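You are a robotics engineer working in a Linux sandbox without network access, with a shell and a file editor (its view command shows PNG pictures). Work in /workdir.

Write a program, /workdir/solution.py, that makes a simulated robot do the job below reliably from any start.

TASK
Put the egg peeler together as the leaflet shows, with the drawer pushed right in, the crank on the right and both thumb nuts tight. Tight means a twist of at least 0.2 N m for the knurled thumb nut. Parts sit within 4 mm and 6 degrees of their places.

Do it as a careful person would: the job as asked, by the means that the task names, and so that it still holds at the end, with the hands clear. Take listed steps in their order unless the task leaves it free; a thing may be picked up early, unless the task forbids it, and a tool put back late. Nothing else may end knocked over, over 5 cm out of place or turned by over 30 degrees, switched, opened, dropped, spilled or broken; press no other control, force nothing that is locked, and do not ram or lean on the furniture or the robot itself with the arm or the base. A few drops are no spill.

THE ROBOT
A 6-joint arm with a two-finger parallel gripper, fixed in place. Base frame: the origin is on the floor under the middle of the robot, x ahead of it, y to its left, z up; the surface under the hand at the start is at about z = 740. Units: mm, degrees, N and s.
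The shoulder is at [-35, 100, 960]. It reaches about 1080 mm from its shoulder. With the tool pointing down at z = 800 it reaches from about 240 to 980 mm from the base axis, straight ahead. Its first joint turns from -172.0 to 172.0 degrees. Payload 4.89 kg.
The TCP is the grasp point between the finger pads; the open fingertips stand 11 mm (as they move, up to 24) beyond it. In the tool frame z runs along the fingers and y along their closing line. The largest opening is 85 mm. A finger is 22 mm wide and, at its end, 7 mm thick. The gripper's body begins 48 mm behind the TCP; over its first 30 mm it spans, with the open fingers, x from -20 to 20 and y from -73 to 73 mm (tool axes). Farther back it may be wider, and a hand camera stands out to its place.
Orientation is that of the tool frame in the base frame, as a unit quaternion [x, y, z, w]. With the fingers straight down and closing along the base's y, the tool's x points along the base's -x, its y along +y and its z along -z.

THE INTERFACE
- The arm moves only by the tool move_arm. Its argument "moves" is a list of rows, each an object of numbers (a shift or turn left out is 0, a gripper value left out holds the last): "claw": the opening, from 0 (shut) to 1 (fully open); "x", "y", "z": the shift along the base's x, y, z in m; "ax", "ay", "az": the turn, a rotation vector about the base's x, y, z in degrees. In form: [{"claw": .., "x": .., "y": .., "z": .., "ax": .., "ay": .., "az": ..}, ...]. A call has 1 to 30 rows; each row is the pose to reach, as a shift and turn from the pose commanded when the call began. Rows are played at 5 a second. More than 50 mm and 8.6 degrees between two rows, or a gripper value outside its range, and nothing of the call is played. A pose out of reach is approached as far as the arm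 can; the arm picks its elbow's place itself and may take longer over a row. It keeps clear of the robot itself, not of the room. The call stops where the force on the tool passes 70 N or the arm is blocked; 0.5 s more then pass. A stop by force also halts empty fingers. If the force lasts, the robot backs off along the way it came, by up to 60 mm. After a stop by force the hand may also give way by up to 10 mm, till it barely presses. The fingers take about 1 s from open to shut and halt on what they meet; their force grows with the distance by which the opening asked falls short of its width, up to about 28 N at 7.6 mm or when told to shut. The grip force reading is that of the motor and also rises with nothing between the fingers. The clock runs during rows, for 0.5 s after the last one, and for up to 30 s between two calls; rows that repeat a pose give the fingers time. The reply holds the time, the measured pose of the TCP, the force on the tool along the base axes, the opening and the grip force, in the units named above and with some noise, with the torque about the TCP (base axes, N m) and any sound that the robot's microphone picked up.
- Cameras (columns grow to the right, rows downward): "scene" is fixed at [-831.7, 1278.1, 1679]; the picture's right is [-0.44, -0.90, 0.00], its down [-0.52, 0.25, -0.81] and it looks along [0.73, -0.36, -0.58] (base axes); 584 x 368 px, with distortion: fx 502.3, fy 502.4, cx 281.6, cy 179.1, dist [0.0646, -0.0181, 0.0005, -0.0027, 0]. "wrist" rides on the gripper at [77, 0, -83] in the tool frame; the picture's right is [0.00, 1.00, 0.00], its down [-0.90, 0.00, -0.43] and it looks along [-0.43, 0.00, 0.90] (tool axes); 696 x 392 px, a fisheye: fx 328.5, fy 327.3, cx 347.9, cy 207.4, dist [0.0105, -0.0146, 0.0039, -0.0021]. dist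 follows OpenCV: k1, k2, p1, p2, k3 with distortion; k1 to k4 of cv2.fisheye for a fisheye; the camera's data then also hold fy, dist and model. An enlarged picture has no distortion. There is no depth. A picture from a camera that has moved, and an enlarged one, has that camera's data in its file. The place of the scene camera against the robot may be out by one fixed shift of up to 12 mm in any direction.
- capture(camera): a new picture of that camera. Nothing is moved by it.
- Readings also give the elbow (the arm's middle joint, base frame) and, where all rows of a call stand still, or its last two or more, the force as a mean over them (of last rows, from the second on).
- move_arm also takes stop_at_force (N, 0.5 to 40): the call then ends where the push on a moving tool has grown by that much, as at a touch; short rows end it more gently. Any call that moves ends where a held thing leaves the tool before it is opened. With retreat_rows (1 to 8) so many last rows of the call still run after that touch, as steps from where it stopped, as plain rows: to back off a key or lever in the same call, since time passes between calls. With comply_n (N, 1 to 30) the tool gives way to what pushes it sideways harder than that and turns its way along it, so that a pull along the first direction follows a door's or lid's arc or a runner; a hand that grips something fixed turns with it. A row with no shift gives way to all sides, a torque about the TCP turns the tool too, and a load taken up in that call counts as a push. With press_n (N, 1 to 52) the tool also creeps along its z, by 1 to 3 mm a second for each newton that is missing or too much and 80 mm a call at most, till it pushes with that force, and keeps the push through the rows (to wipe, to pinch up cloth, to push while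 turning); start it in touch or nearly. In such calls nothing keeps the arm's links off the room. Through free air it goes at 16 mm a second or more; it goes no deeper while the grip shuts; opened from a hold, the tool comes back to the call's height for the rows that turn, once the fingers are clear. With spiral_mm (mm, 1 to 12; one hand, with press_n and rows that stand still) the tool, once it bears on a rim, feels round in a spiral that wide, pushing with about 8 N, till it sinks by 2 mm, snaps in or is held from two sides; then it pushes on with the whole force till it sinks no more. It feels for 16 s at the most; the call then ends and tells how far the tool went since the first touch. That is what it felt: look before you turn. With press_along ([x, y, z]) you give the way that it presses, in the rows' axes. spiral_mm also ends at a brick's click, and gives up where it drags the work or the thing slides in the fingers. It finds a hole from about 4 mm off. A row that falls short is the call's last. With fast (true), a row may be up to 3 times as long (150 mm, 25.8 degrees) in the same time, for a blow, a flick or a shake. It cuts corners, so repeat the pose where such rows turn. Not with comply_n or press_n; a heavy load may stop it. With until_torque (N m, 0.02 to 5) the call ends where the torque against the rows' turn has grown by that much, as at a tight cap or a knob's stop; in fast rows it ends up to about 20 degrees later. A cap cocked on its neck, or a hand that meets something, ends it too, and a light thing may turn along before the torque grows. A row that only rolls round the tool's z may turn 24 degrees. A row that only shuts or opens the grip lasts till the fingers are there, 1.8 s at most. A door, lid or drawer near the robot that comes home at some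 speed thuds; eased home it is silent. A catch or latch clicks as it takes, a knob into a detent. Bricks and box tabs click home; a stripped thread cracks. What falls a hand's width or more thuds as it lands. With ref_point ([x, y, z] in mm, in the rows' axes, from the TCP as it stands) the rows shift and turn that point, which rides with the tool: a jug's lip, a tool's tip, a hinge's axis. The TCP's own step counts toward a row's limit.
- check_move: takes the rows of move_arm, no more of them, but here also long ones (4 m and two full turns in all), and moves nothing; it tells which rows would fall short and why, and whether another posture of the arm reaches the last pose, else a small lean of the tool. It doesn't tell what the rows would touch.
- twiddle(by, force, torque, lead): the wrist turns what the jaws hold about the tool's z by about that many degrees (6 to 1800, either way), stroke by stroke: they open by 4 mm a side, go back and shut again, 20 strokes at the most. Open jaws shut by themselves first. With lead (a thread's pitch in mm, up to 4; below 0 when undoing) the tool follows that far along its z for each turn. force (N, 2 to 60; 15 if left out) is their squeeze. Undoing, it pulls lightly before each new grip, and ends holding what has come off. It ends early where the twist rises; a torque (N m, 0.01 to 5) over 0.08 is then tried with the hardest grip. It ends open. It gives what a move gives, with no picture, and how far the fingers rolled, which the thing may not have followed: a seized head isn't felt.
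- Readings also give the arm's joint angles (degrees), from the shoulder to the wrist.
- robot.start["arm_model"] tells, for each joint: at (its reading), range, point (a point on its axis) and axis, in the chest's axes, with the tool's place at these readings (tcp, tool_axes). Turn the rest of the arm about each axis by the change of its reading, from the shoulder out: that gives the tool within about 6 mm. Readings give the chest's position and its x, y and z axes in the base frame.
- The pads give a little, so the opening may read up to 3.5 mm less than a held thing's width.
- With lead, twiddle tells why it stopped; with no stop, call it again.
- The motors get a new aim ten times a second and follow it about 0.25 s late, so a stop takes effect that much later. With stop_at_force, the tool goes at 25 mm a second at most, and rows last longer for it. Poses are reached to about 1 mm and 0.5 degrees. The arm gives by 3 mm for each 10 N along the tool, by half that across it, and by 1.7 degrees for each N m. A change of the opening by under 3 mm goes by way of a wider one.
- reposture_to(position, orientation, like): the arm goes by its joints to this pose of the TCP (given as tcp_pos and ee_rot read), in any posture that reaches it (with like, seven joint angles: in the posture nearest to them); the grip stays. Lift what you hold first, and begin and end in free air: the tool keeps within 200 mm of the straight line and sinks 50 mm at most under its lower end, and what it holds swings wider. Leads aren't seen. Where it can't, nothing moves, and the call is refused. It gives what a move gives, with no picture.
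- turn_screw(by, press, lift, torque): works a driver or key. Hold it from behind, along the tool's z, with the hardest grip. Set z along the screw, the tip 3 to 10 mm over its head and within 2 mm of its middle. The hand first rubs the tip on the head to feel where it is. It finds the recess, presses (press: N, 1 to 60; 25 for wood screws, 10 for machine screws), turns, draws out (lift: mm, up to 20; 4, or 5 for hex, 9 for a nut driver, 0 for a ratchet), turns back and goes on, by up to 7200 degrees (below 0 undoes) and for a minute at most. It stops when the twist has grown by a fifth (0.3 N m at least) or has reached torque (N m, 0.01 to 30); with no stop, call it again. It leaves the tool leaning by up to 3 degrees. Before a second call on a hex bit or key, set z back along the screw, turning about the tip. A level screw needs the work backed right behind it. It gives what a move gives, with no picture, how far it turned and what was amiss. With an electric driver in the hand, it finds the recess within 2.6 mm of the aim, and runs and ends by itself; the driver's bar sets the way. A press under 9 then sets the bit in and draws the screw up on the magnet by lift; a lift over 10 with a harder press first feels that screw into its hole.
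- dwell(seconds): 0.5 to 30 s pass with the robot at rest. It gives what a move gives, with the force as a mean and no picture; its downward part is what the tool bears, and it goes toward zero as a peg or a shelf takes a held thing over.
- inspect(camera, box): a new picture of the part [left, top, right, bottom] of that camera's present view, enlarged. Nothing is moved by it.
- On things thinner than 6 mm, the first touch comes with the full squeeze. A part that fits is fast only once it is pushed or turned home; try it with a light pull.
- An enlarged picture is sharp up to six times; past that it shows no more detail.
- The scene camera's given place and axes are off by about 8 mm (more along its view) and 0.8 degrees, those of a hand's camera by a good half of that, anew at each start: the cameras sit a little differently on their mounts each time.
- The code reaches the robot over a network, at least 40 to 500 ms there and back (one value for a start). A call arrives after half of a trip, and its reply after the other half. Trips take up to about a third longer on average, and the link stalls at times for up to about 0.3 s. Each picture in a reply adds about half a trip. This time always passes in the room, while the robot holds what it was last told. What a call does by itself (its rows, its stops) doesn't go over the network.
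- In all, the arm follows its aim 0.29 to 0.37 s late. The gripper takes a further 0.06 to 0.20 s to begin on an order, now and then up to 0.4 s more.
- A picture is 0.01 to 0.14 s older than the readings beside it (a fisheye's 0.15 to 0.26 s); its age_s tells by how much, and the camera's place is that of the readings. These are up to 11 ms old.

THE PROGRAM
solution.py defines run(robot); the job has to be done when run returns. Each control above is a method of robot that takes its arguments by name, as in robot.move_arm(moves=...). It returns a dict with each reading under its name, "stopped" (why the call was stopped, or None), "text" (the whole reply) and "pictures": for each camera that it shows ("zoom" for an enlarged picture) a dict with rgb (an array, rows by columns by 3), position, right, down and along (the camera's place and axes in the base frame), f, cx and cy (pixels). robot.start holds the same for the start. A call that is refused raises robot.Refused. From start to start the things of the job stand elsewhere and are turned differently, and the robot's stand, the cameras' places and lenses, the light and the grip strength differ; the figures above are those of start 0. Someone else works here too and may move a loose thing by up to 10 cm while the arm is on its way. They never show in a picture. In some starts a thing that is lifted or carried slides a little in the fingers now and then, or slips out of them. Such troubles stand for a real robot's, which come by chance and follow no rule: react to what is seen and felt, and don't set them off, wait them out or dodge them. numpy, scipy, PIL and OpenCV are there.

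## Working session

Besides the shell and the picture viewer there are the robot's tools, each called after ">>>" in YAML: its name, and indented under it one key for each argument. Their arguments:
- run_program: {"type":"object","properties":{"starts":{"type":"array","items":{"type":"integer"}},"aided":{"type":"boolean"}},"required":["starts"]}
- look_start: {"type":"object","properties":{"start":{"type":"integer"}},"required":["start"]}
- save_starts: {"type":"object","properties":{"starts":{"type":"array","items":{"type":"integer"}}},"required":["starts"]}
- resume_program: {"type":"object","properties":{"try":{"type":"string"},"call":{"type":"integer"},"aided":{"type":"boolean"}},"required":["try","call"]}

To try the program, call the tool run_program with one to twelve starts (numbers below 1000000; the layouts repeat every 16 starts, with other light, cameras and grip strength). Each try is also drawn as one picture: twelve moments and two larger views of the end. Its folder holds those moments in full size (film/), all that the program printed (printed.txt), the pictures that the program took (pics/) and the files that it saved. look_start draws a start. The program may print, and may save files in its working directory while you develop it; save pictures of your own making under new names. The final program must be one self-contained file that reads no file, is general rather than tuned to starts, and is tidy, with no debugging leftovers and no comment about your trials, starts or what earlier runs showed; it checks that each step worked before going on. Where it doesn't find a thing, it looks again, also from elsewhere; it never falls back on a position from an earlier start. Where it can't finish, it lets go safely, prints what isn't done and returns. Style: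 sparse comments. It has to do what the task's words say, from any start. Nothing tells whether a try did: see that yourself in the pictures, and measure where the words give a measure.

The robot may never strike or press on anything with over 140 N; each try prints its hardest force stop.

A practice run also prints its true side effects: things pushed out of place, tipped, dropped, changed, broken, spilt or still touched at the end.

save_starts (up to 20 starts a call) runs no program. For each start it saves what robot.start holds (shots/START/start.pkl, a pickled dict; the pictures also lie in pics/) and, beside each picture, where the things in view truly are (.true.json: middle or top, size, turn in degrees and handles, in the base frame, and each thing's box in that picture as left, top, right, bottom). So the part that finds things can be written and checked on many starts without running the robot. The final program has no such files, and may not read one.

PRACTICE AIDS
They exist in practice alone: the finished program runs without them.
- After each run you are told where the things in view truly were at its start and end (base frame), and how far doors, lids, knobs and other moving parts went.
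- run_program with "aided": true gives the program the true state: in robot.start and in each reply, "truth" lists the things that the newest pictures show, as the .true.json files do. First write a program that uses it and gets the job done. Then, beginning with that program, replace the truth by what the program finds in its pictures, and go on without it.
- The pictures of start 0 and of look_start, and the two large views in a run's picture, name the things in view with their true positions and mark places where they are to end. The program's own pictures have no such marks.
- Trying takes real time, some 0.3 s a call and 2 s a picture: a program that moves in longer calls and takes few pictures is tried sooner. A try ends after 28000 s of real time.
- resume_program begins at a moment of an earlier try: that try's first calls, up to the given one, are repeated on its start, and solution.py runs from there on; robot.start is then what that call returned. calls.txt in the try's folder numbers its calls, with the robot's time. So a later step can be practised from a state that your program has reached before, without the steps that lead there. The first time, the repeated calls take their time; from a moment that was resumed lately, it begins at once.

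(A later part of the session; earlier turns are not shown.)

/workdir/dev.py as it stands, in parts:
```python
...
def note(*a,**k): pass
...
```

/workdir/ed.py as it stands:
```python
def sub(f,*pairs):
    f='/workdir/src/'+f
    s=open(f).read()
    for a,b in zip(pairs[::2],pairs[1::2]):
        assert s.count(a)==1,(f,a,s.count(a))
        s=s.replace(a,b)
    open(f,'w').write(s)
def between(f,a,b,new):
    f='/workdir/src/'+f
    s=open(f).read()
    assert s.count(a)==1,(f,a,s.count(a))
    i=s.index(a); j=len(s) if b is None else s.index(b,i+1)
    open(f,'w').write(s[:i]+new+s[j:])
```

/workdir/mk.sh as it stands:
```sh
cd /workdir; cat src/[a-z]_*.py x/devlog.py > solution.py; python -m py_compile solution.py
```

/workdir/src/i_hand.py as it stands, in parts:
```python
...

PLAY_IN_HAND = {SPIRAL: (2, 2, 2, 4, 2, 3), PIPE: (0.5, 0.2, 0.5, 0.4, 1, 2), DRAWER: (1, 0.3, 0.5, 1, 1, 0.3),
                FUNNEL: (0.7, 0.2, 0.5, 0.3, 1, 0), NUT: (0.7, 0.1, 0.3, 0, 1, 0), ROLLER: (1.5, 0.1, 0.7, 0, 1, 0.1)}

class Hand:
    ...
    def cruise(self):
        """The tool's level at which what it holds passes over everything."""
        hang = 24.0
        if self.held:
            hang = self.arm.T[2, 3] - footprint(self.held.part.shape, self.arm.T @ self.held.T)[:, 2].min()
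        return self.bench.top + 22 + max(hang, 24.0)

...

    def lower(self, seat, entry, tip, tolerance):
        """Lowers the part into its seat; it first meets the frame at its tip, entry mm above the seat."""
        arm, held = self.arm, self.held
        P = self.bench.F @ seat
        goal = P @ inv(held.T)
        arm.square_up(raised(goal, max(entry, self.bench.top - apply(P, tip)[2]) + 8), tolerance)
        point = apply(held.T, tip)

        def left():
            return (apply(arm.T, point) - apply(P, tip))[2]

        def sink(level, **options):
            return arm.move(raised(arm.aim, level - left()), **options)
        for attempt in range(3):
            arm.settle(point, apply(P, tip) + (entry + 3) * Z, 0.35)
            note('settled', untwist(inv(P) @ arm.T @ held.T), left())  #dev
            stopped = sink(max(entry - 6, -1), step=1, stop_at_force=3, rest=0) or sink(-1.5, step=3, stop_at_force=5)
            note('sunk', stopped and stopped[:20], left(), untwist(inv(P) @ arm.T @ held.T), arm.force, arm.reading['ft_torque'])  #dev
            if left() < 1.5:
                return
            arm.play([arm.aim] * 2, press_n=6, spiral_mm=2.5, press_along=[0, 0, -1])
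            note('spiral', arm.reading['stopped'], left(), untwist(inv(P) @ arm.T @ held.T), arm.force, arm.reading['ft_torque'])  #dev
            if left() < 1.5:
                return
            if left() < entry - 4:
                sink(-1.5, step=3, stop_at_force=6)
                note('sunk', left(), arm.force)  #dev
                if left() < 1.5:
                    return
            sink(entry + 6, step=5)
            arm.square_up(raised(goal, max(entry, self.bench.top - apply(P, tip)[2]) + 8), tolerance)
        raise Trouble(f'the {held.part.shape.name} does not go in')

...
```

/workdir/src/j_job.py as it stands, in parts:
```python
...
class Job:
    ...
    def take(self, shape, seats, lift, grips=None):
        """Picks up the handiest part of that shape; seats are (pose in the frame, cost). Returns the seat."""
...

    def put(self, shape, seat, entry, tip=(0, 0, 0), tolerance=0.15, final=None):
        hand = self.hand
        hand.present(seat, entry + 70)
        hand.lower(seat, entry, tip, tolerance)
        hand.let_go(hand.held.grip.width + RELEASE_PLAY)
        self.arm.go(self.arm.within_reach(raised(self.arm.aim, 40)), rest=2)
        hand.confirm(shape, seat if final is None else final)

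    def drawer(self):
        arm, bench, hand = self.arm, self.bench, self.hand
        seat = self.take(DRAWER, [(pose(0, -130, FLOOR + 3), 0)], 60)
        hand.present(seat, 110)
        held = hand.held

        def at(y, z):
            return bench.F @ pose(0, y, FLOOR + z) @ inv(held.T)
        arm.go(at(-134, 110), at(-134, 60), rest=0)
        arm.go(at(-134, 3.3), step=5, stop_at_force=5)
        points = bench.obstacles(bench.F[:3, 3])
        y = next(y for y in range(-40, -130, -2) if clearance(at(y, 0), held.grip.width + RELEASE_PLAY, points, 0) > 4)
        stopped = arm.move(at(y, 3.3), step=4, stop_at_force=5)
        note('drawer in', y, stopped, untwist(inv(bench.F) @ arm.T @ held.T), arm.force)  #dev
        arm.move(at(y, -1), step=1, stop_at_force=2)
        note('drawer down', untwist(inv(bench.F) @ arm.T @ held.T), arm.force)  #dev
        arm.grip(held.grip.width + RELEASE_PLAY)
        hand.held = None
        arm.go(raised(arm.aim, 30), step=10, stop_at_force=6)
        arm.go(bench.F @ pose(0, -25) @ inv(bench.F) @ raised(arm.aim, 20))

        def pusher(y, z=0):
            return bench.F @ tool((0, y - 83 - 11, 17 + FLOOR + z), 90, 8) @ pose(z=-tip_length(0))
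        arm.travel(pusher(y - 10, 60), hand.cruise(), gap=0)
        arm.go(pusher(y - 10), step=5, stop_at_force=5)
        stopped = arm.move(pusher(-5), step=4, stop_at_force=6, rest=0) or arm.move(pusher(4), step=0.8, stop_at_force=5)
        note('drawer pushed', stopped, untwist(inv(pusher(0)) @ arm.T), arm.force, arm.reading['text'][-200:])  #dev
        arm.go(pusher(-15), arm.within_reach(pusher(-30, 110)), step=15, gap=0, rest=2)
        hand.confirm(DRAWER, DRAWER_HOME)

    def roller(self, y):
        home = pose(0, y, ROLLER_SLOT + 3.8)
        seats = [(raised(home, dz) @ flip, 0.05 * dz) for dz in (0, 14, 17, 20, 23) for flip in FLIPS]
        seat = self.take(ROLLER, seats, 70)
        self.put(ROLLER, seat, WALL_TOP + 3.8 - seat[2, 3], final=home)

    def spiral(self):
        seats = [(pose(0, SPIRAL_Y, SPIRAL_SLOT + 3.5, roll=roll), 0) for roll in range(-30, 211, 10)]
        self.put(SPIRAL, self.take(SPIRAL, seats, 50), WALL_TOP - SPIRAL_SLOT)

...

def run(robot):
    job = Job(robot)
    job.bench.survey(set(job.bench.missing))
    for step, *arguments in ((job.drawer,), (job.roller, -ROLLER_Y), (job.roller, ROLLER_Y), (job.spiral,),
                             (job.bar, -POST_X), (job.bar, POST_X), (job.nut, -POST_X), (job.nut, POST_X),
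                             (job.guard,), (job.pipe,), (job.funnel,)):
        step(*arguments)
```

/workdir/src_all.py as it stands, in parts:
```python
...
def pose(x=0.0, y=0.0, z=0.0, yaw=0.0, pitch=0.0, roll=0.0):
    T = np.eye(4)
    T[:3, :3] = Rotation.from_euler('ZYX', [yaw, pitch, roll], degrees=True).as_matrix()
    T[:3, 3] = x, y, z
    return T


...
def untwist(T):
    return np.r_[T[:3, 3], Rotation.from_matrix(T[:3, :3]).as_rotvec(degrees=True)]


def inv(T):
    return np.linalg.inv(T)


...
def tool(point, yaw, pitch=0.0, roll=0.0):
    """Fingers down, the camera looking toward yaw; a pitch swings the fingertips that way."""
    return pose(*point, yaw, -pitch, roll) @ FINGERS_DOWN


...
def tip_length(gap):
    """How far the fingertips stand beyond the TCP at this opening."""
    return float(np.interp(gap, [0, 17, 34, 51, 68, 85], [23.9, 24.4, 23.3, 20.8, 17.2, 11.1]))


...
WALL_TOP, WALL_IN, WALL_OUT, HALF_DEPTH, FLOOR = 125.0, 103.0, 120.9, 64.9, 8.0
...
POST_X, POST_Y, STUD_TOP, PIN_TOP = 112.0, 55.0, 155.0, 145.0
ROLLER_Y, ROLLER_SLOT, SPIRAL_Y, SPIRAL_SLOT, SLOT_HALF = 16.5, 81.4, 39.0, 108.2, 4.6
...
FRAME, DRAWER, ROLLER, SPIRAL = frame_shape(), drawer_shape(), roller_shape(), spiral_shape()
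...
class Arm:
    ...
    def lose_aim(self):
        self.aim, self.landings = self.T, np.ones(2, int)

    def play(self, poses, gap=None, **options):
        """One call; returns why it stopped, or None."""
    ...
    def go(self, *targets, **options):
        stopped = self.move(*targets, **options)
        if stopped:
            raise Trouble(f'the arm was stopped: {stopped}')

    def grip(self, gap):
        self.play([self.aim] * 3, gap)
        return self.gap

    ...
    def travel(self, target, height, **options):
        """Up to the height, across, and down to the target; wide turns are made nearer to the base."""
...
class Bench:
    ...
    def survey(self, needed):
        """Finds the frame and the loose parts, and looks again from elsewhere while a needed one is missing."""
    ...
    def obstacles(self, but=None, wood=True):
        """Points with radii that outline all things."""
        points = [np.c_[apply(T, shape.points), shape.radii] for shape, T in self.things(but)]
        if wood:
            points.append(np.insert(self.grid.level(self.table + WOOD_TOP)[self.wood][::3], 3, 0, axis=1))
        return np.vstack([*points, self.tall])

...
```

View /workdir/start0/pics/000_scene.png

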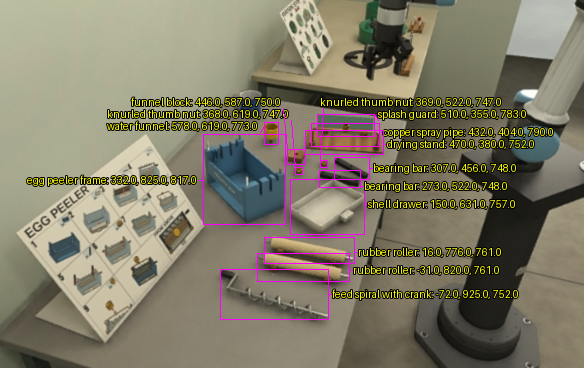

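```bash
cd /workdir; cat > e1.py <<'EOF'
from ed import *
sub('j_job.py',
"points = bench.obstacles(bench.F[:3, 3])","points = bench.obstacles()",
"return bench.F @ tool((0, y - 83 - 11, 17 + FLOOR + z), 90, 8) @ pose(z=-tip_length(0))",
"return bench.F @ tool((0, y - 83 - 9, 8 + z), 90, 10) @ pose(z=-tip_length(0))",
"arm.travel(pusher(y - 10, 60), hand.cruise(), gap=0)\n        arm.go(pusher(y - 10), step=5, stop_at_force=5)",
"arm.travel(pusher(y - 12, 60), hand.cruise(), gap=0)\n        arm.go(pusher(y - 12), step=5, stop_at_force=5)",
"self.put(ROLLER, seat, WALL_TOP + 3.8 - seat[2, 3], final=home)","self.put(ROLLER, seat, WALL_TOP + 3.8 - seat[2, 3], short=8, final=home)",
"self.put(SPIRAL, self.take(SPIRAL, seats, 50), WALL_TOP - SPIRAL_SLOT)","self.put(SPIRAL, self.take(SPIRAL, seats, 50), WALL_TOP - SPIRAL_SLOT, short=6)",
"def put(self, shape, seat, entry, tip=(0, 0, 0), tolerance=0.15, final=None):","def put(self, shape, seat, entry, tip=(0, 0, 0), tolerance=0.15, short=3, final=None):",
"hand.lower(seat, entry, tip, tolerance)","hand.lower(seat, entry, tip, tolerance, short)",
)
between('j_job.py',"def run(robot):",None,'''def run(robot):
    job = Job(robot)
    job.bench.survey(set(job.bench.missing))
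    for step, *arguments in ((job.drawer,), (job.roller, -ROLLER_Y), (job.roller, ROLLER_Y), (job.spiral,),
                             (job.bar, -POST_X), (job.bar, POST_X), (job.nut, -POST_X), (job.nut, POST_X),
                             (job.guard,), (job.pipe,), (job.funnel,)):
        for attempt in range(3):
            try:
                note('STEP', step.__name__, arguments)  #dev
                step(*arguments)
                break
            except Trouble as trouble:
                note('TROUBLE', trouble)  #dev
                print(step.__name__, trouble)
                arm = job.arm
                if job.hand.held and arm.gap > job.hand.held.grip.width - 4.5:
                    return
                job.hand.held = None
                arm.lose_aim()
                job.bench.survey(set(job.bench.missing))
        else:
            return
''')
sub('i_hand.py',
"DRAWER: (1, 0.3, 0.5, 1, 1, 0.3)","DRAWER: (2, 0.3, 1.5, 1, 2, 0.3)",
"ROLLER: (1.5, 0.1, 0.7, 0, 1, 0.1)","ROLLER: (2, 0.1, 2, 0, 3, 0.1)",
"def lower(self, seat, entry, tip, tolerance):","def lower(self, seat, entry, tip, tolerance, short):",
)
between('i_hand.py',"            stopped = sink(max(entry - 6, -1)","            sink(entry + 6, step=5)",'''            stopped = sink(max(entry - 6, -1), step=1, stop_at_force=3, rest=0) or sink(-1.5, step=3, stop_at_force=5)
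            note('sunk', stopped and stopped[:20], left(), untwist(inv(P) @ arm.T @ held.T), arm.force, arm.reading['ft_torque'])  #dev
            if left() > short:
                sink(-1.5, step=1.5, stop_at_force=5)
                note('sunk more', left(), arm.force)  #dev
            if left() > max(short, entry - 5):
                arm.play([arm.aim] * 2, press_n=6, spiral_mm=2.5, press_along=[0, 0, -1])
                note('spiral', arm.reading['text'][:300], left(), untwist(inv(P) @ arm.T @ held.T), arm.force, arm.reading['ft_torque'])  #dev
                if short < left() < entry - 2:
                    sink(-1.5, step=3, stop_at_force=6)
                    note('sunk', left(), arm.force)  #dev
            if left() < short:
                return
''')
EOF
python e1.py && sh mk.sh
```

```text
(no output)
```

>>> run_program:
  starts: [53,54,57,60,61,62]
  aided: true

```text
start 53: the program ran to its end; ended at 776 s after 284 calls; force stops 0; side effects: none; picture: runs/014_start53/film.png
truly, at the start (base frame, mm): egg peeler frame middle [309.0, 757.0, 817.0], turned -42.0 degrees; shell drawer middle [182.0, 612.0, 757.0], turned -44.0 degrees; rubber roller middle [123.0, 899.0, 761.0], turned 49.0 degrees; rubber roller middle [172.0, 858.0, 761.0], turned 49.0 degrees; feed spiral with crank middle [-56.0, 944.0, 752.0], turned 54.0 degrees; bearing bar middle [328.0, 454.0, 748.0], turned -44.0 degrees; bearing bar middle [279.0, 472.0, 748.0], turned -34.0 degrees; copper spray pipe middle [514.0, 467.0, 790.0], turned 37.0 degrees; water funnel middle [483.0, 671.0, 778.0], turned -58.0 degrees; splash guard middle [569.0, 394.0, 783.0], turned 37.0 degrees; knurled thumb nut middle [399.0, 572.0, 747.0], turned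 104.0 degrees; knurled thumb nut middle [393.0, 462.0, 747.0], turned -46.0 degrees; drying stand middle [541.0, 431.0, 752.0], turned -53.0 degrees
truly, at the end (base frame, mm): egg peeler frame middle [309.0, 757.0, 817.0], turned -42.0 degrees; shell drawer middle [301.0, 749.0, 765.0], turned -42.0 degrees; rubber roller middle [297.0, 745.0, 825.0], turned 138.0 degrees; rubber roller middle [320.0, 769.0, 825.0], turned 138.0 degrees; feed spiral with crank middle [351.0, 765.0, 833.0], turned -42.0 degrees; bearing bar middle [227.0, 832.0, 873.0], turned -42.0 degrees; bearing bar middle [392.0, 681.0, 873.0], turned -42.0 degrees; copper spray pipe middle [309.0, 757.0, 909.0], turned 137.0 degrees; water funnel middle [309.0, 757.0, 971.0], turned -153.0 degrees; splash guard middle [282.0, 728.0, 873.0], turned 138.0 degrees; knurled thumb nut middle [78.0, 583.0, 747.0], turned 55.0 degrees; knurled thumb nut middle [355.0, 641.0, 888.0], turned -28.0 degrees; funnel block middle [486.0, 673.0, 750.0], turned -59.0 degrees; roller rest middle [147.0, 879.0, 749.0], turned -41.0 degrees

start 54: the program ran to its end; ended at 694 s after 240 calls; force stops 0; side effects: ep guard is still touched; picture: runs/014_start54/film.png
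truly, at the start (base frame, mm): egg peeler frame middle [332.0, 728.0, 817.0], turned -89.0 degrees; shell drawer middle [48.0, 613.0, 757.0], turned 138.0 degrees; rubber roller middle [-54.0, 811.0, 761.0], turned 42.0 degrees; rubber roller middle [-11.0, 763.0, 761.0], turned 42.0 degrees; feed spiral with crank middle [-115.0, 912.0, 752.0], turned 33.0 degrees; bearing bar middle [237.0, 523.0, 748.0], turned -59.0 degrees; bearing bar middle [265.0, 419.0, 748.0], turned -36.0 degrees; copper spray pipe middle [449.0, 410.0, 790.0], turned 49.0 degrees; water funnel middle [440.0, 517.0, 778.0], turned -24.0 degrees; splash guard middle [518.0, 350.0, 783.0], turned 49.0 degrees; knurled thumb nut middle [320.0, 498.0, 747.0], turned -38.0 degrees; knurled thumb nut middle [386.0, 434.0, 747.0], turned -64.0 degrees; drying stand middle [483.0, 380.0, 752.0], turned -41.0 degrees; funnel block middle [440.0, 517.0, 750.0], turned -24.0 degrees
truly, at the end (base frame, mm): egg peeler frame middle [332.0, 728.0, 817.0], turned -89.0 degrees; shell drawer middle [321.0, 729.0, 765.0], turned -89.0 degrees; rubber roller middle [349.0, 728.0, 825.0], turned 91.0 degrees; rubber roller middle [315.0, 728.0, 825.0], turned 91.0 degrees; feed spiral with crank middle [367.0, 706.0, 833.0], turned -89.0 degrees; bearing bar middle [335.0, 617.0, 873.0], turned -89.0 degrees; bearing bar middle [331.0, 840.0, 873.0], turned -89.0 degrees; copper spray pipe middle [449.0, 409.0, 790.0], turned 50.0 degrees; water funnel middle [440.0, 517.0, 778.0], turned -24.0 degrees; splash guard middle [292.0, 727.0, 941.0], turned 91.0 degrees; knurled thumb nut middle [85.0, 836.0, 752.0], turned 139.0 degrees; knurled thumb nut middle [279.0, 616.0, 888.0], turned 73.0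 degrees; funnel block middle [440.0, 517.0, 750.0], turned -24.0 degrees; roller rest middle [-32.0, 786.0, 749.0], turned -48.0 degrees; leaflet middle [142.0, 1079.0, 873.0], turned -33.0 degrees
guard the splash guard does not go in

start 57: the program ran to its end; ended at 1169 s after 470 calls; force stops 0; side effects: none; picture: runs/014_start57/film.png
truly, at the start (base frame, mm): egg peeler frame middle [315.0, 767.0, 817.0], turned -58.0 degrees; shell drawer middle [178.0, 632.0, 757.0], turned -51.0 degrees; rubber roller middle [64.0, 884.0, 761.0], turned 51.0 degrees; rubber roller middle [114.0, 844.0, 761.0], turned 51.0 degrees; feed spiral with crank middle [-57.0, 949.0, 752.0], turned 62.0 degrees; bearing bar middle [340.0, 447.0, 748.0], turned -40.0 degrees; bearing bar middle [411.0, 416.0, 748.0], turned -52.0 degrees; copper spray pipe middle [559.0, 477.0, 790.0], turned 42.0 degrees; water funnel middle [452.0, 639.0, 773.0], turned -26.0 degrees; splash guard middle [621.0, 409.0, 783.0], turned 42.0 degrees; knurled thumb nut middle [353.0, 544.0, 747.0], turned -125.0 degrees; knurled thumb nut middle [416.0, 532.0, 747.0], turned -80.0 degrees
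truly, at the end (base frame, mm): egg peeler frame middle [315.0, 767.0, 817.0], turned -58.0 degrees; shell drawer middle [305.0, 761.0, 765.0], turned -58.0 degrees; rubber roller middle [330.0, 775.0, 825.0], turned 122.0 degrees; rubber roller middle [301.0, 758.0, 825.0], turned 122.0 degrees; feed spiral with crank middle [366.0, 768.0, 833.0], turned -58.0 degrees; bearing bar middle [374.0, 671.0, 873.0], turned -58.0 degrees; bearing bar middle [256.0, 862.0, 873.0], turned -58.0 degrees; copper spray pipe middle [315.0, 767.0, 910.0], turned 122.0 degrees; water funnel middle [454.0, 671.0, 762.0], turned -80.0 degrees; splash guard middle [294.0, 726.0, 851.0], turned 122.0 degrees; knurled thumb nut middle [209.0, 833.0, 888.0], turned -119.0 degrees; knurled thumb nut middle [328.0, 643.0, 888.0], turned -88.0 degrees; roller rest middle [90.0, 863.0, 749.0], turned -39.0 degrees; leaflet middle [292.0, 1094.0, 873.0], turned -49.0 degrees
funnel the water funnel is not where it was
funnel no water funnel is to be seen
funnel no water funnel is to be seen

start 60: the program ran to its end; ended at 723 s after 295 calls; force stops 0; side effects: ep pipe is still touched; picture: runs/014_start60/film.png
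truly, at the start (base frame, mm): egg peeler frame middle [281.0, 754.0, 817.0], turned -44.0 degrees; shell drawer middle [227.0, 522.0, 757.0], turned -51.0 degrees; rubber roller middle [61.0, 860.0, 761.0], turned 46.0 degrees; rubber roller middle [107.0, 815.0, 761.0], turned 46.0 degrees; feed spiral with crank middle [-18.0, 965.0, 752.0], turned 69.0 degrees; bearing bar middle [297.0, 399.0, 748.0], turned 134.0 degrees; bearing bar middle [348.0, 389.0, 748.0], turned 140.0 degrees; copper spray pipe middle [455.0, 422.0, 790.0], turned 47.0 degrees; water funnel middle [516.0, 661.0, 773.0], turned 160.0 degrees; splash guard middle [523.0, 359.0, 783.0], turned 47.0 degrees; knurled thumb nut middle [345.0, 587.0, 747.0], turned -96.0 degrees; knurled thumb nut middle [446.0, 490.0, 747.0], turned 108.0 degrees; drying stand middle [488.0, 391.0, 752.0], turned -43.0 degrees
truly, at the end (base frame, mm): egg peeler frame middle [281.0, 754.0, 817.0], turned -44.0 degrees; shell drawer middle [274.0, 745.0, 765.0], turned -44.0 degrees; rubber roller middle [270.0, 743.0, 825.0], turned 136.0 degrees; rubber roller middle [292.0, 767.0, 825.0], turned 136.0 degrees; feed spiral with crank middle [323.0, 762.0, 833.0], turned -44.0 degrees; bearing bar middle [201.0, 833.0, 873.0], turned 136.0 degrees; bearing bar middle [361.0, 676.0, 873.0], turned 136.0 degrees; copper spray pipe middle [282.0, 754.0, 954.0], turned 136.0 degrees; water funnel middle [516.0, 661.0, 773.0], turned 160.0 degrees; splash guard middle [265.0, 714.0, 849.0], turned 136.0 degrees; knurled thumb nut middle [162.0, 793.0, 888.0], turned -168.0 degrees; roller rest middle [84.0, 837.0, 749.0], turned -44.0 degrees; funnel block middle [481.0, 552.0, 750.0], turned -45.0 degrees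; leaflet middle [227.0, 1131.0, 873.0], turned -41.0 degrees
pipe the spray pipe does not go in

start 61: the program ran to its end; ended at 1034 s after 269 calls; force stops 0; side effects: none; picture: runs/014_start61/film.png
truly, at the start (base frame, mm): egg peeler frame middle [273.0, 675.0, 817.0], turned -36.0 degrees; shell drawer middle [161.0, 514.0, 757.0], turned -45.0 degrees; rubber roller middle [78.0, 877.0, 761.0], turned 44.0 degrees; rubber roller middle [123.0, 831.0, 761.0], turned 44.0 degrees; feed spiral with crank middle [-4.0, 930.0, 752.0], turned 40.0 degrees; bearing bar middle [276.0, 383.0, 748.0], turned -95.0 degrees; bearing bar middle [366.0, 309.0, 748.0], turned -26.0 degrees; copper spray pipe middle [495.0, 321.0, 790.0], turned 48.0 degrees; water funnel middle [370.0, 495.0, 773.0], turned 97.0 degrees; splash guard middle [563.0, 260.0, 783.0], turned 48.0 degrees; knurled thumb nut middle [482.0, 623.0, 747.0], turned 165.0 degrees; knurled thumb nut middle [528.0, 596.0, 747.0], turned 128.0 degrees
truly, at the end (base frame, mm): egg peeler frame middle [273.0, 674.0, 817.0], turned -36.0 degrees; shell drawer middle [265.0, 666.0, 765.0], turned -36.0 degrees; rubber roller middle [282.0, 687.0, 825.0], turned 144.0 degrees; rubber roller middle [263.0, 661.0, 825.0], turned 144.0 degrees; feed spiral with crank middle [318.0, 694.0, 833.0], turned -36.0 degrees; bearing bar middle [363.0, 608.0, 873.0], turned -36.0 degrees; bearing bar middle [182.0, 740.0, 873.0], turned -36.0 degrees; copper spray pipe middle [273.0, 674.0, 909.0], turned 144.0 degrees; water funnel middle [273.0, 674.0, 971.0], turned 91.0 degrees; splash guard middle [250.0, 641.0, 873.0], turned 144.0 degrees; knurled thumb nut middle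 [150.0, 696.0, 888.0], turned 3.0 degrees; knurled thumb nut middle [331.0, 564.0, 888.0], turned -33.0 degrees; roller rest middle [102.0, 853.0, 749.0], turned -46.0 degrees

start 62: the program ran to its end; ended at 599 s after 283 calls; force stops 0; side effects: ep guard is still touched; picture: runs/014_start62/film.png
truly, at the start (base frame, mm): egg peeler frame middle [331.0, 700.0, 817.0], turned -47.0 degrees; shell drawer middle [168.0, 562.0, 757.0], turned -50.0 degrees; rubber roller middle [63.0, 818.0, 761.0], turned 62.0 degrees; rubber roller middle [119.0, 787.0, 761.0], turned 62.0 degrees; feed spiral with crank middle [-55.0, 898.0, 752.0], turned 33.0 degrees; bearing bar middle [559.0, 758.0, 748.0], turned -137.0 degrees; bearing bar middle [307.0, 398.0, 748.0], turned 131.0 degrees; copper spray pipe middle [493.0, 349.0, 790.0], turned 45.0 degrees; water funnel middle [366.0, 360.0, 773.0], turned -146.0 degrees; splash guard middle [558.0, 284.0, 783.0], turned 45.0 degrees; knurled thumb nut middle [415.0, 478.0, 747.0], turned 66.0 degrees; knurled thumb nut middle [386.0, 524.0, 747.0], turned -172.0 degrees
truly, at the end (base frame, mm): egg peeler frame middle [331.0, 700.0, 817.0], turned -47.0 degrees; shell drawer middle [323.0, 693.0, 765.0], turned -47.0 degrees; rubber roller middle [344.0, 709.0, 825.0], turned 133.0 degrees; rubber roller middle [320.0, 689.0, 825.0], turned 133.0 degrees; feed spiral with crank middle [377.0, 708.0, 833.0], turned -47.0 degrees; bearing bar middle [254.0, 782.0, 873.0], turned 133.0 degrees; bearing bar middle [408.0, 617.0, 873.0], turned 133.0 degrees; copper spray pipe middle [494.0, 348.0, 790.0], turned 45.0 degrees; water funnel middle [383.0, 305.0, 762.0], turned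 74.0 degrees; splash guard middle [308.0, 668.0, 948.0], turned 133.0 degrees; knurled thumb nut middle [15.0, 576.0, 747.0], turned -66.0 degrees; knurled thumb nut middle [331.0, 382.0, 747.0], turned 4.0 degrees; roller rest middle [92.0, 802.0, 749.0], turned -28.0 degrees; funnel block middle [516.0, 516.0, 750.0], turned -45.0 degrees
guard the splash guard does not go in
```

```bash
cd /workdir; cut -c1-330 runs/014_start61/log.txt
```

```text
  31   65.4 calibrate <0.79 n8689>
  31   65.4 loose [('water funnel', [370.1, 494.1, 738.9, -0.0]), ('shell drawer', [168.3, 521.5, 739.0, -45.0]), ('rubber roller', [122.9, 830.7, 760.3, 44.2]), ('rubber roller', [78.4, 876.5, 760.7, 44.3]), ('spray pipe', [494.4, 320.7, 744.5, 47.6]), ('splash guard', [564.0, 258.1, 741.9, 47.9]), ('bearing bar', [366.2, 308.2
  31   65.4 STEP drawer []
  31   65.4 take shell drawer 0.23 [134.96   0.03   0.  ] [143.87   0.     0.01] [  0.   -70.75  21.  ]
  33   98.0 spot shell drawer <0.90 n270> [-0.31 -0.58 -0.   -0.    0.   -0.08] #0
  35  103.9 descend None [ 0.44  0.11  0.31  0.07 -0.12 -0.19] [ 0.9 -0.4 -0.3]
  36  106.0 grip 24.70 24.50 22.60 [0.1  0.17 0.08]
  37  108.9 lifted 24.70 [-0.14  0.18 -1.27] [-0.04, 0.07, 0.03]
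  39  112.0 held shell drawer <0.50 n112> [ 0.69 -0.02 -0.19 -0.13 -0.28 -0.  ] <0.48 n131> [-8.29  0.03 -1.17 -0.52 -0.14  0.13] #1
  39  112.0 frame <0.76 n32> [ 0.17 -0.02 -0.   -0.   -0.   -0.04] #2
  42  123.2 drawer in -62 None [ -0.18 -62.23  11.51   0.17   0.01   0.24] [ 0.5  0.1 -1.3]
  43  125.4 drawer down [ -1.01 -61.4    8.65   0.28   0.05   0.24] [ 0.6 -0.1 -0.9]
  50  147.8 drawer pushed stopped in row 11: the force on the tool changed by as much as was asked; the commanded pose now lies on the row's line, as far along as the tool got [-0.67  0.19 -0.38  0.08 -0.01  0.17] [ 0.8 -0.9 -0.2] [1.0, 0.0, 0.0], [0.0, 1.0, 0.0], [0.0, 0.0, 1.0]] | stopped in row 11: the force on the tool chang
  52  151.3 confirm shell drawer <0.73 n134> [-0.87  0.24 -1.29 -0.37 -0.1  -0.35] #3
  52  151.3 STEP roller [-16.5]
  52  151.3 take rubber roller 0.20 [44.16  0.01  0.  ] [143.87   0.     0.01] [0. 0. 0.]
  54  156.0 spot rubber roller <0.92 n202> [-0.3   0.4  -0.    0.    0.    0.01] #4
  56  162.1 descend None [ 0.84 -0.17 -0.59 -0.06 -0.14 -0.02] [0.1 1.  0. ]
  57  164.1 grip 29.20 29.60 23.30 [0.   0.15 0.06]
  58  167.0 lifted 29.20 [-0.08 -0.08 -1.94] [-0.01, 0.0, 0.01]
  60  172.4 held rubber roller <0.93 n120> [-0.56  0.13 -0.3  -0.   -0.42  0.06] <0.91 n119> [-0.66  0.11 -0.67  0.   -0.49  0.07] #5
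  60  172.4 frame <0.87 n351> [ 0.03 -0.21 -0.   -0.    0.    0.06] #6
  63  178.5 settled [-0.23 -0.24 47.24  0.07  0.19 -0.15] 47.24
  65  185.5 sunk stopped in row 14: t 0.95 [ 0.17 -0.28  0.95  0.1  -0.28 -0.15] [-0.2 -0.4 -1.7] [-0.01, 0.02, 0.0]
  69  191.3 confirm rubber roller <0.97 n205> [-0.7  -0.89  0.34 -0.    0.25 -0.01] #7
  69  191.3 STEP roller [16.5]
  69  191.3 take rubber roller 1.85 [44.29  0.01  0.  ] [143.87   0.     0.01] [0. 0. 0.]
  71  197.8 spot rubber roller <0.91 n202> [-0.09  0.65  0.   -0.    0.   -0.11] #8
  73  203.7 descend None [-0.32 -1.77 -2.73 -0.02 -0.25 -0.23] [ 0.4 -0.1  0.8]
  74  205.7 grip 29.00 29.60 22.40 [-0.1   0.29  0.41]
  75  208.6 lifted 29.00 [ 0.18  0.18 -1.9 ] [0.01, 0.05, 0.04]
  77  214.3 held rubber roller <0.83 n130> [-0.25  0.08  0.51  0.   -0.37 -0.  ] <0.83 n131> [-0.3   0.07 -0.08  0.   -0.79  0.01] #9
  77  214.3 frame <0.86 n390> [-0.18 -0.12 -0.    0.    0.    0.07] #10
  87  231.8 settled [ 0.09 -0.09 24.32 -0.04 -0.    0.02] 24.32
  89  237.3 sunk None -1.88 [ 0.28 -0.2  -1.88 -0.04 -0.    0.02] [ 0.4 -0.3 -2.5] [0.01, 0.0, -0.01]
  93  242.9 confirm rubber roller <0.97 n205> [-0.17 -0.77 -0.1  -0.    0.65  0.13] #11
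  93  242.9 STEP spiral []
  93  242.9 take feed spiral 1.30 [40.51 -0.01 15.01] [-36.13  -0.    -3.01] [25.  0.  0.]
  95  250.1 spot feed spiral <0.61 n423> [ 0.62  0.19 -0.   -1.35 -0.    0.  ] #12
  97  256.2 descend None [ 1.61  2.5  -0.1  -0.04 -0.04 -0.05] [ 0.3  1.  -0.3]
  98  258.2 grip 29.50 29.60 22.60 [-0.02 -0.19  0.26]
  99  261.1 lifted 29.50 [-0.06  0.01 -1.38] [0.02, -0.04, 0.01]
 101  267.0 held feed spiral <0.63 n315> [ 0.62  0.27 -0.22 -0.25  0.18 -0.46] <0.70 n324> [ 0.95  0.31  2.27  0.02  1.08 -0.48] #13
 101  267.0 frame <0.77 n530> [ 0.04  0.1  -0.   -0.   -0.    0.  ] #14
 112  286.3 settled [ 0.37 -4.4  19.9  -0.08 -0.27  0.04] 20.36
 113  289.1 sunk stopped in row 9: th 14.62 [-0.24 -2.58 14.39 -0.04 -0.4   0.17] [ 0.4  0.7 -2.2] [-0.03, -0.01, 0.04]
 114  292.1 sunk more 4.27 [ 0.6  0.5 -1.3]
 118  297.7 confirm feed spiral <0.34 n406> [ 0.03  0.42 -0.54 -0.    0.16  0.2 ] #15
 118  297.7 STEP bar [-112.0]
 118  297.7 take bearing bar 0.46 [64.18  0.   -0.01] [53.87 -0.01  0.  ] [0. 0. 8.]
 120  303.4 spot bearing bar <0.95 n180> [ 1.18  0.75  0.   -0.   -0.    0.  ] #16
 122  309.4 descend None [ 1.19 -0.4   2.32  0.24  0.03  0.07] [-0.1 -1.6 -0.5]
 123  311.4 grip 17.70 18 22.90 [ 0.46 -0.45  1.4 ]
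 124  314.3 lifted 17.70 [-0.01  0.11 -0.35] [-0.03, 0.0, 0.0]
 126  318.6 held bearing bar <0.97 n121> [ 0.07  0.08 -0.46  0.04 -0.66  0.  ] <0.96 n121> [ 0.54  0.07 -1.37  0.04 -0.12  0.  ] #17
 126  318.6 frame <0.78 n736> [-0.04  0.18  0.   -0.   -0.    0.  ] #18
 134  332.8 settled [ 0.24 -0.1  32.57  0.16 -0.2   0.13] 32.37
 136  338.7 sunk None -0.27 [ 0.39 -0.02  0.07  0.21 -0.36  0.13] [ 1.  -0.3  0.5] [0.05, -0.06, 0.0]
 140  344.3 confirm bearing bar <0.97 n175> [-0.43 -0.2   0.26 -0.07 -0.16  0.03] #19
 140  344.3 STEP bar [112.0]
 140  344.3 take bearing bar 1.18 [-4.95 -8.   -0.  ] [53.87 -8.01  0.  ] [0. 0. 8.]
 142  348.9 spot bearing bar <0.87 n175> [0.63 0.07 0.   0.   0.   0.31] #20
 144  355.1 descend None [-0.77 -0.07  0.8  -0.35  0.04 -0.18] [1.2 0.9 0.1]
 145  357.1 grip 18.00 18 23.10 [ 0.02 -0.44  1.37]
 146  360.0 lifted 18.00 [-0.25 -0.1  -0.48] [-0.05, 0.02, 0.0]
 148  363.9 held bearing bar <0.81 n122> [-0.11  0.11 -0.17  0.05  0.2   0.01] <0.88 n111> [ 0.36  0.09 -1.8   0.02 -0.11  0.04] #21
 148  363.9 frame <0.82 n503> [-0.22 -0.08  0.   -0.    0.    0.04] #22
 154  374.7 settled [ 0.32  0.13 32.23  0.1   0.04  0.02] 32.27
 156  380.6 sunk None -0.63 [ 0.16 -0.49 -0.67  0.09  0.04 -0.14] [ 0.1  0.4 -0.3] [-0.04, 0.01, 0.01]
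 160  386.2 confirm bearing bar <0.94 n176> [-0.44 -0.13  0.56 -0.09 -0.06 -0.08] #23
 160  386.2 STEP nut [-112.0]
 160  386.2 take thumb nut 0.21 [60. -0.  0.] [68.87 -0.01  0.01] [0.  0.  9.5]
 162  389.6 spot thumb nut <0.97 n92> [ 0.13  1.68 -0.    0.    0.    0.  ] #24
 164  395.8 descend None [ 1.57  0.26  0.63 -0.21  0.14 -0.1 ] [-1.   0.1  0.3]
 165  397.8 grip 24.00 24.60 23.00 [-0.15  0.02  0.22]
 166  400.7 lifted 24.00 [-0.02 -0.01 -0.24] [-0.01, -0.01, -0.01]
 168  404.6 held thumb nut <0.96 n60> [-0.3   0.02 -0.03  0.    0.15 -0.  ] <0.97 n60> [ 0.97  0.02 -1.69 -0.    1.28  0.  ] #25
 168  404.6 frame <0.78 n563> [ 0.17  0.07  0.    0.   -0.    0.05] #26
 180  426.9 nut down [ 0.31 -0.1  -4.92  0.22  0.18  0.04] [-0.1  0.4 -1. ]
 181  491.5 twiddle [  -1.74   -1.56   -6.2    -0.22   -0.72 -149.95] t: 491.5 | tcp_pos: [150.0, 695.9, 915.1] | ee_rot: [0.65, 0.76, 0.001, 0.005] | ft_force: [0.2, -0.2, 0.3] | mean force: [-0.33, -0.17, 0.0] | ft_torque: [-0.01, 0.0, -0.04] | finger_gap: 36.1 | finger_force: 0.0 | joint angles: [71.9, 33.0, 0.0, 80.9, 113.8,
 182  554.8 twiddle [  -1.14   -1.3    -8.7    -0.35   -0.63 -149.62] t: 554.8 | tcp_pos: [150.0, 696.6, 912.6] | ee_rot: [0.648, 0.762, 0.0, 0.005] | ft_force: [0.6, 0.3, 0.1] | mean force: [-0.02, -0.1, -0.02] | ft_torque: [-0.01, 0.0, -0.01] | finger_gap: 37.1 | finger_force: 0.0 | joint angles: [71.8, 33.2, 0.0, 81.0, 114.1,
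 183  619.2 twiddle [  -2.14   -0.83   -9.61   -0.33   -0.33 -172.52] t: 619.2 | tcp_pos: [150.1, 695.8, 911.7] | ee_rot: [0.786, 0.618, -0.001, 0.003] | ft_force: [0.6, -0.3, -0.8] | mean force: [-0.13, 0.02, 0.11] | ft_torque: [-0.01, -0.01, -0.04] | finger_gap: 37.1 | finger_force: 0.0 | joint angles: [71.7, 33.2, 0.0, 81.1, 
 184  693.2 STOPPED the twist at the wrist rose to the torque asked for
 184  693.2 twiddle [  -0.31   -1.91   -9.13    0.11    0.8  -105.85] t: 693.2 | tcp_pos: [150.2, 696.3, 912.2] | ee_rot: [0.317, 0.948, -0.003, -0.005] | ft_force: [-0.6, -0.4, -0.5] | mean force: [-0.23, -0.03, 0.08] | ft_torque: [0.0, -0.01, 0.0] | finger_gap: 36.4 | finger_force: 0.1 | joint angles: [71.4, 33.3, 0.0, 81.0, 1
 188  698.6 confirm thumb nut <0.98 n92> [-0.21  0.17  1.05  0.03 -0.1  -0.  ] #27
 188  698.6 STEP nut [112.0]
 188  698.6 take thumb nut 0.24 [45.  0. -0.] [53.87 -0.01  0.  ] [0.  0.  9.5]
 190  703.6 spot thumb nut <0.95 n92> [ 0.23  1.23  0.    0.   -0.    0.  ] #28
 192  709.7 descend None [ 1.77 -0.88 -0.77  0.06  0.15 -0.03] [0.2 0.8 0.8]
 193  711.7 grip 25.10 24.60 23.10 [ 0.23 -0.06  0.18]
 194  714.6 lifted 25.10 [-0.04  0.13 -0.37] [0.02, -0.01, 0.0]
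 196  718.2 held thumb nut <0.78 n64> [-0.61 -0.   -0.11 -0.   -0.27 -0.  ] <0.99 n64> [ 0.79  0.03 -2.78  0.    1.36 -0.  ] #29
 196  718.2 frame <0.83 n483> [ 0.03  0.13  0.    0.    0.   -0.01] #30
 205  735.8 nut down [-0.35 -0.01 -7.53 -0.06  0.07  0.03] [-0.6 -0.2 -2.1]
 206  800.5 twiddle [  -0.4    -0.48   -8.85    3.74   -0.5  -149.98] t: 800.5 | tcp_pos: [330.3, 563.6, 911.1] | ee_rot: [0.744, 0.668, 0.015, -0.001] | ft_force: [0.3, 0.0, 0.8] | mean force: [0.07, 0.23, 0.02] | ft_torque: [0.02, 0.01, 0.02] | finger_gap: 37.4 | finger_force: 0.1 | joint angles: [52.1, 23.1, 0.0, 97.7, 122.5,
 207  863.3 twiddle [  -0.39   -0.64  -11.85    3.68   -1.   -150.62] t: 863.3 | tcp_pos: [330.3, 563.6, 908.1] | ee_rot: [0.748, 0.664, 0.016, 0.002] | ft_force: [0.6, -0.3, 0.0] | mean force: [-0.01, 0.19, 0.2] | ft_torque: [0.05, 0.01, -0.02] | finger_gap: 37.4 | finger_force: 0.1 | joint angles: [52.2, 23.3, 0.0, 97.9, 123.0
 208  900.3 STOPPED the twist at the wrist rose to the torque asked for
 208  900.3 twiddle [  -0.04   -0.64  -13.64    2.37   -0.95 -123.89] t: 900.3 | tcp_pos: [330.2, 564.0, 906.3] | ee_rot: [0.574, 0.819, 0.012, 0.007] | ft_force: [0.1, -0.2, -0.5] | mean force: [-0.09, -0.01, -0.04] | ft_torque: [-0.02, 0.02, -0.02] | finger_gap: 36.1 | finger_force: 0.0 | joint angles: [52.3, 23.6, 0.0, 97.6, 
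 212  905.9 confirm thumb nut <0.98 n92> [ 0.09  0.01  0.67  0.07 -0.15  0.  ] #31
 212  905.9 STEP guard []
 212  905.9 take splash guard 0.12 [47.88  0.   -0.03] [143.87   0.     0.01] [ 0.  0. 66.]
 214  911.3 spot splash guard <0.93 n175> [ 1.43  1.62  0.   -0.   -0.   -0.02] #32
 216  917.5 descend None [-1.03 -0.6   0.92 -0.04 -0.25  0.07] [ 0.5 -0.4 -0.4]
 217  919.5 grip 3.90 3.60 19.20 [-0.05  0.09  0.31]
 218  922.4 lifted 3.90 [-0.19 -0.29 -0.53] [0.02, -0.03, 0.0]
 220  927.3 held splash guard <0.95 n81> [-0.01  0.05 -0.01 -0.05  0.04  0.03] <0.89 n79> [  0.01   0.02 -11.87  -0.08   1.87   0.01] #33
 220  927.3 frame <0.89 n276> [ 0.06 -0.43  0.    0.    0.   -0.14] #34
 223  933.3 settled [ 0.1  -0.13 34.35  0.04 -0.02 -0.11] 34.35
 224  936.2 sunk stopped in row 9: th 28.96 [-0.89 -0.55 28.96  0.01  0.09 -0.11] [-0.4  0.3  0.7] [-0.03, -0.07, 0.0]
 225  937.9 sunk more 28.95 [1.3 0.4 0.2]
 226  943.9 STOPPED stopped in row 2: it sank and bears again, or is held from two sides; the commanded pose is now the measured one
 226  943.9 spiral t: 943.9 | tcp_pos: [249.0, 641.7, 910.9] | ee_rot: [0.95, -0.311, -0.013, -0.008] | ft_force: [-0.1, -0.4, -0.1] | mean force: [-0.12, -0.08, 2.35] | ft_torque: [-0.03, 0.01, 0.03] | finger_gap: 3.9 | finger_force: 19.6 | joint angles: [61.5, 28.7, 0.0, 88.8, 118.1, 88.4, -82.3] | elbow: [151.0, 182.3, 1334.9
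 230  949.5 confirm splash guard <0.94 n127> [ 0.17  0.74 -0.33  0.13  0.08 -0.04] #35
 230  949.5 STEP pipe []
 230  949.5 take spray pipe 0.07 [-42.39   0.01  -0.  ] [53.87 -0.01  0.  ] [ 0.  0. 82.]
 233  957.8 spot spray pipe <0.79 n327> [ 0.22 -0.31 -0.   -0.    0.    0.32] #36
 235  964.0 descend None [-1.56  0.81 -0.26  0.08  0.22  0.24] [-0.6 -1.4  1.4]
 236  966.0 grip 19.80 19.20 22.60 [-0.25 -0.14  0.18]
 237  968.9 lifted 19.80 [ 0.07 -0.16 -0.71] [0.01, 0.01, 0.0]
 239  973.7 held spray pipe <0.92 n293> [ 0.07  0.09 -0.09 -0.1   0.41 -0.24] <0.92 n293> [ 0.18  0.09 -0.24 -0.11  0.32 -0.24] #37
 239  973.7 frame <0.72 n579> [ 0.16 -0.3   0.   -0.   -0.   -0.13] #38
 247  988.1 settled [-0.32  0.29 19.81 -0.08  0.05 -0.04] 19.81
 249  993.2 sunk None -0.49 [-0.28  0.08 -0.49 -0.08  0.05 -0.04] [ 1.4 -1.8  0.2] [0.01, 0.01, -0.01]
 253  998.9 confirm spray pipe <0.83 n303> [-0.16 -0.21 -0.64  0.   -0.1  -0.01] #39
 253  998.9 STEP funnel []
 253  998.9 take water funnel 0.10 [75.   -0.01  0.  ] [68.87 -0.01  0.01] [ 0.  0. 54.]
 255 1002.8 spot water funnel <0.92 n159> [-0.43  0.62  0.    0.   -0.    0.  ] #40
 257 1008.8 descend None [ 0.11  0.2   1.03 -0.07  0.08 -0.14] [-0.2 -0.8 -0.1]
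 258 1011.2 grip 52.40 52.60 22.50 [-0.03  0.05 -0.01]
 259 1014.1 lifted 52.40 [-0.11 -0.15 -0.43] [0.02, -0.01, 0.02]
 261 1017.6 held water funnel <0.90 n146> [ 0.09  0.12 -0.35  0.02 -0.3   0.  ] <0.92 n146> [ 0.21  0.12 -0.5   0.04 -0.22  0.  ] #41
 261 1017.6 frame <0.74 n466> [ 0.18 -0.06  0.   -0.    0.   -0.17] #42
 263 1021.8 settled [-0.03 -0.04 21.16  0.19 -0.27  0.1 ] 21.16
 265 1027.1 sunk stopped in row 6: th 2.56 [ 0.12 -0.17  2.56  0.1  -0.2   0.1 ] [-0.2 -0.2  0.4] [-0.02, -0.04, -0.01]
 269 1032.8 confirm water funnel <0.91 n159> [ 0.13  0.05  2.63  0.01 -0.52  0.  ] #43
```

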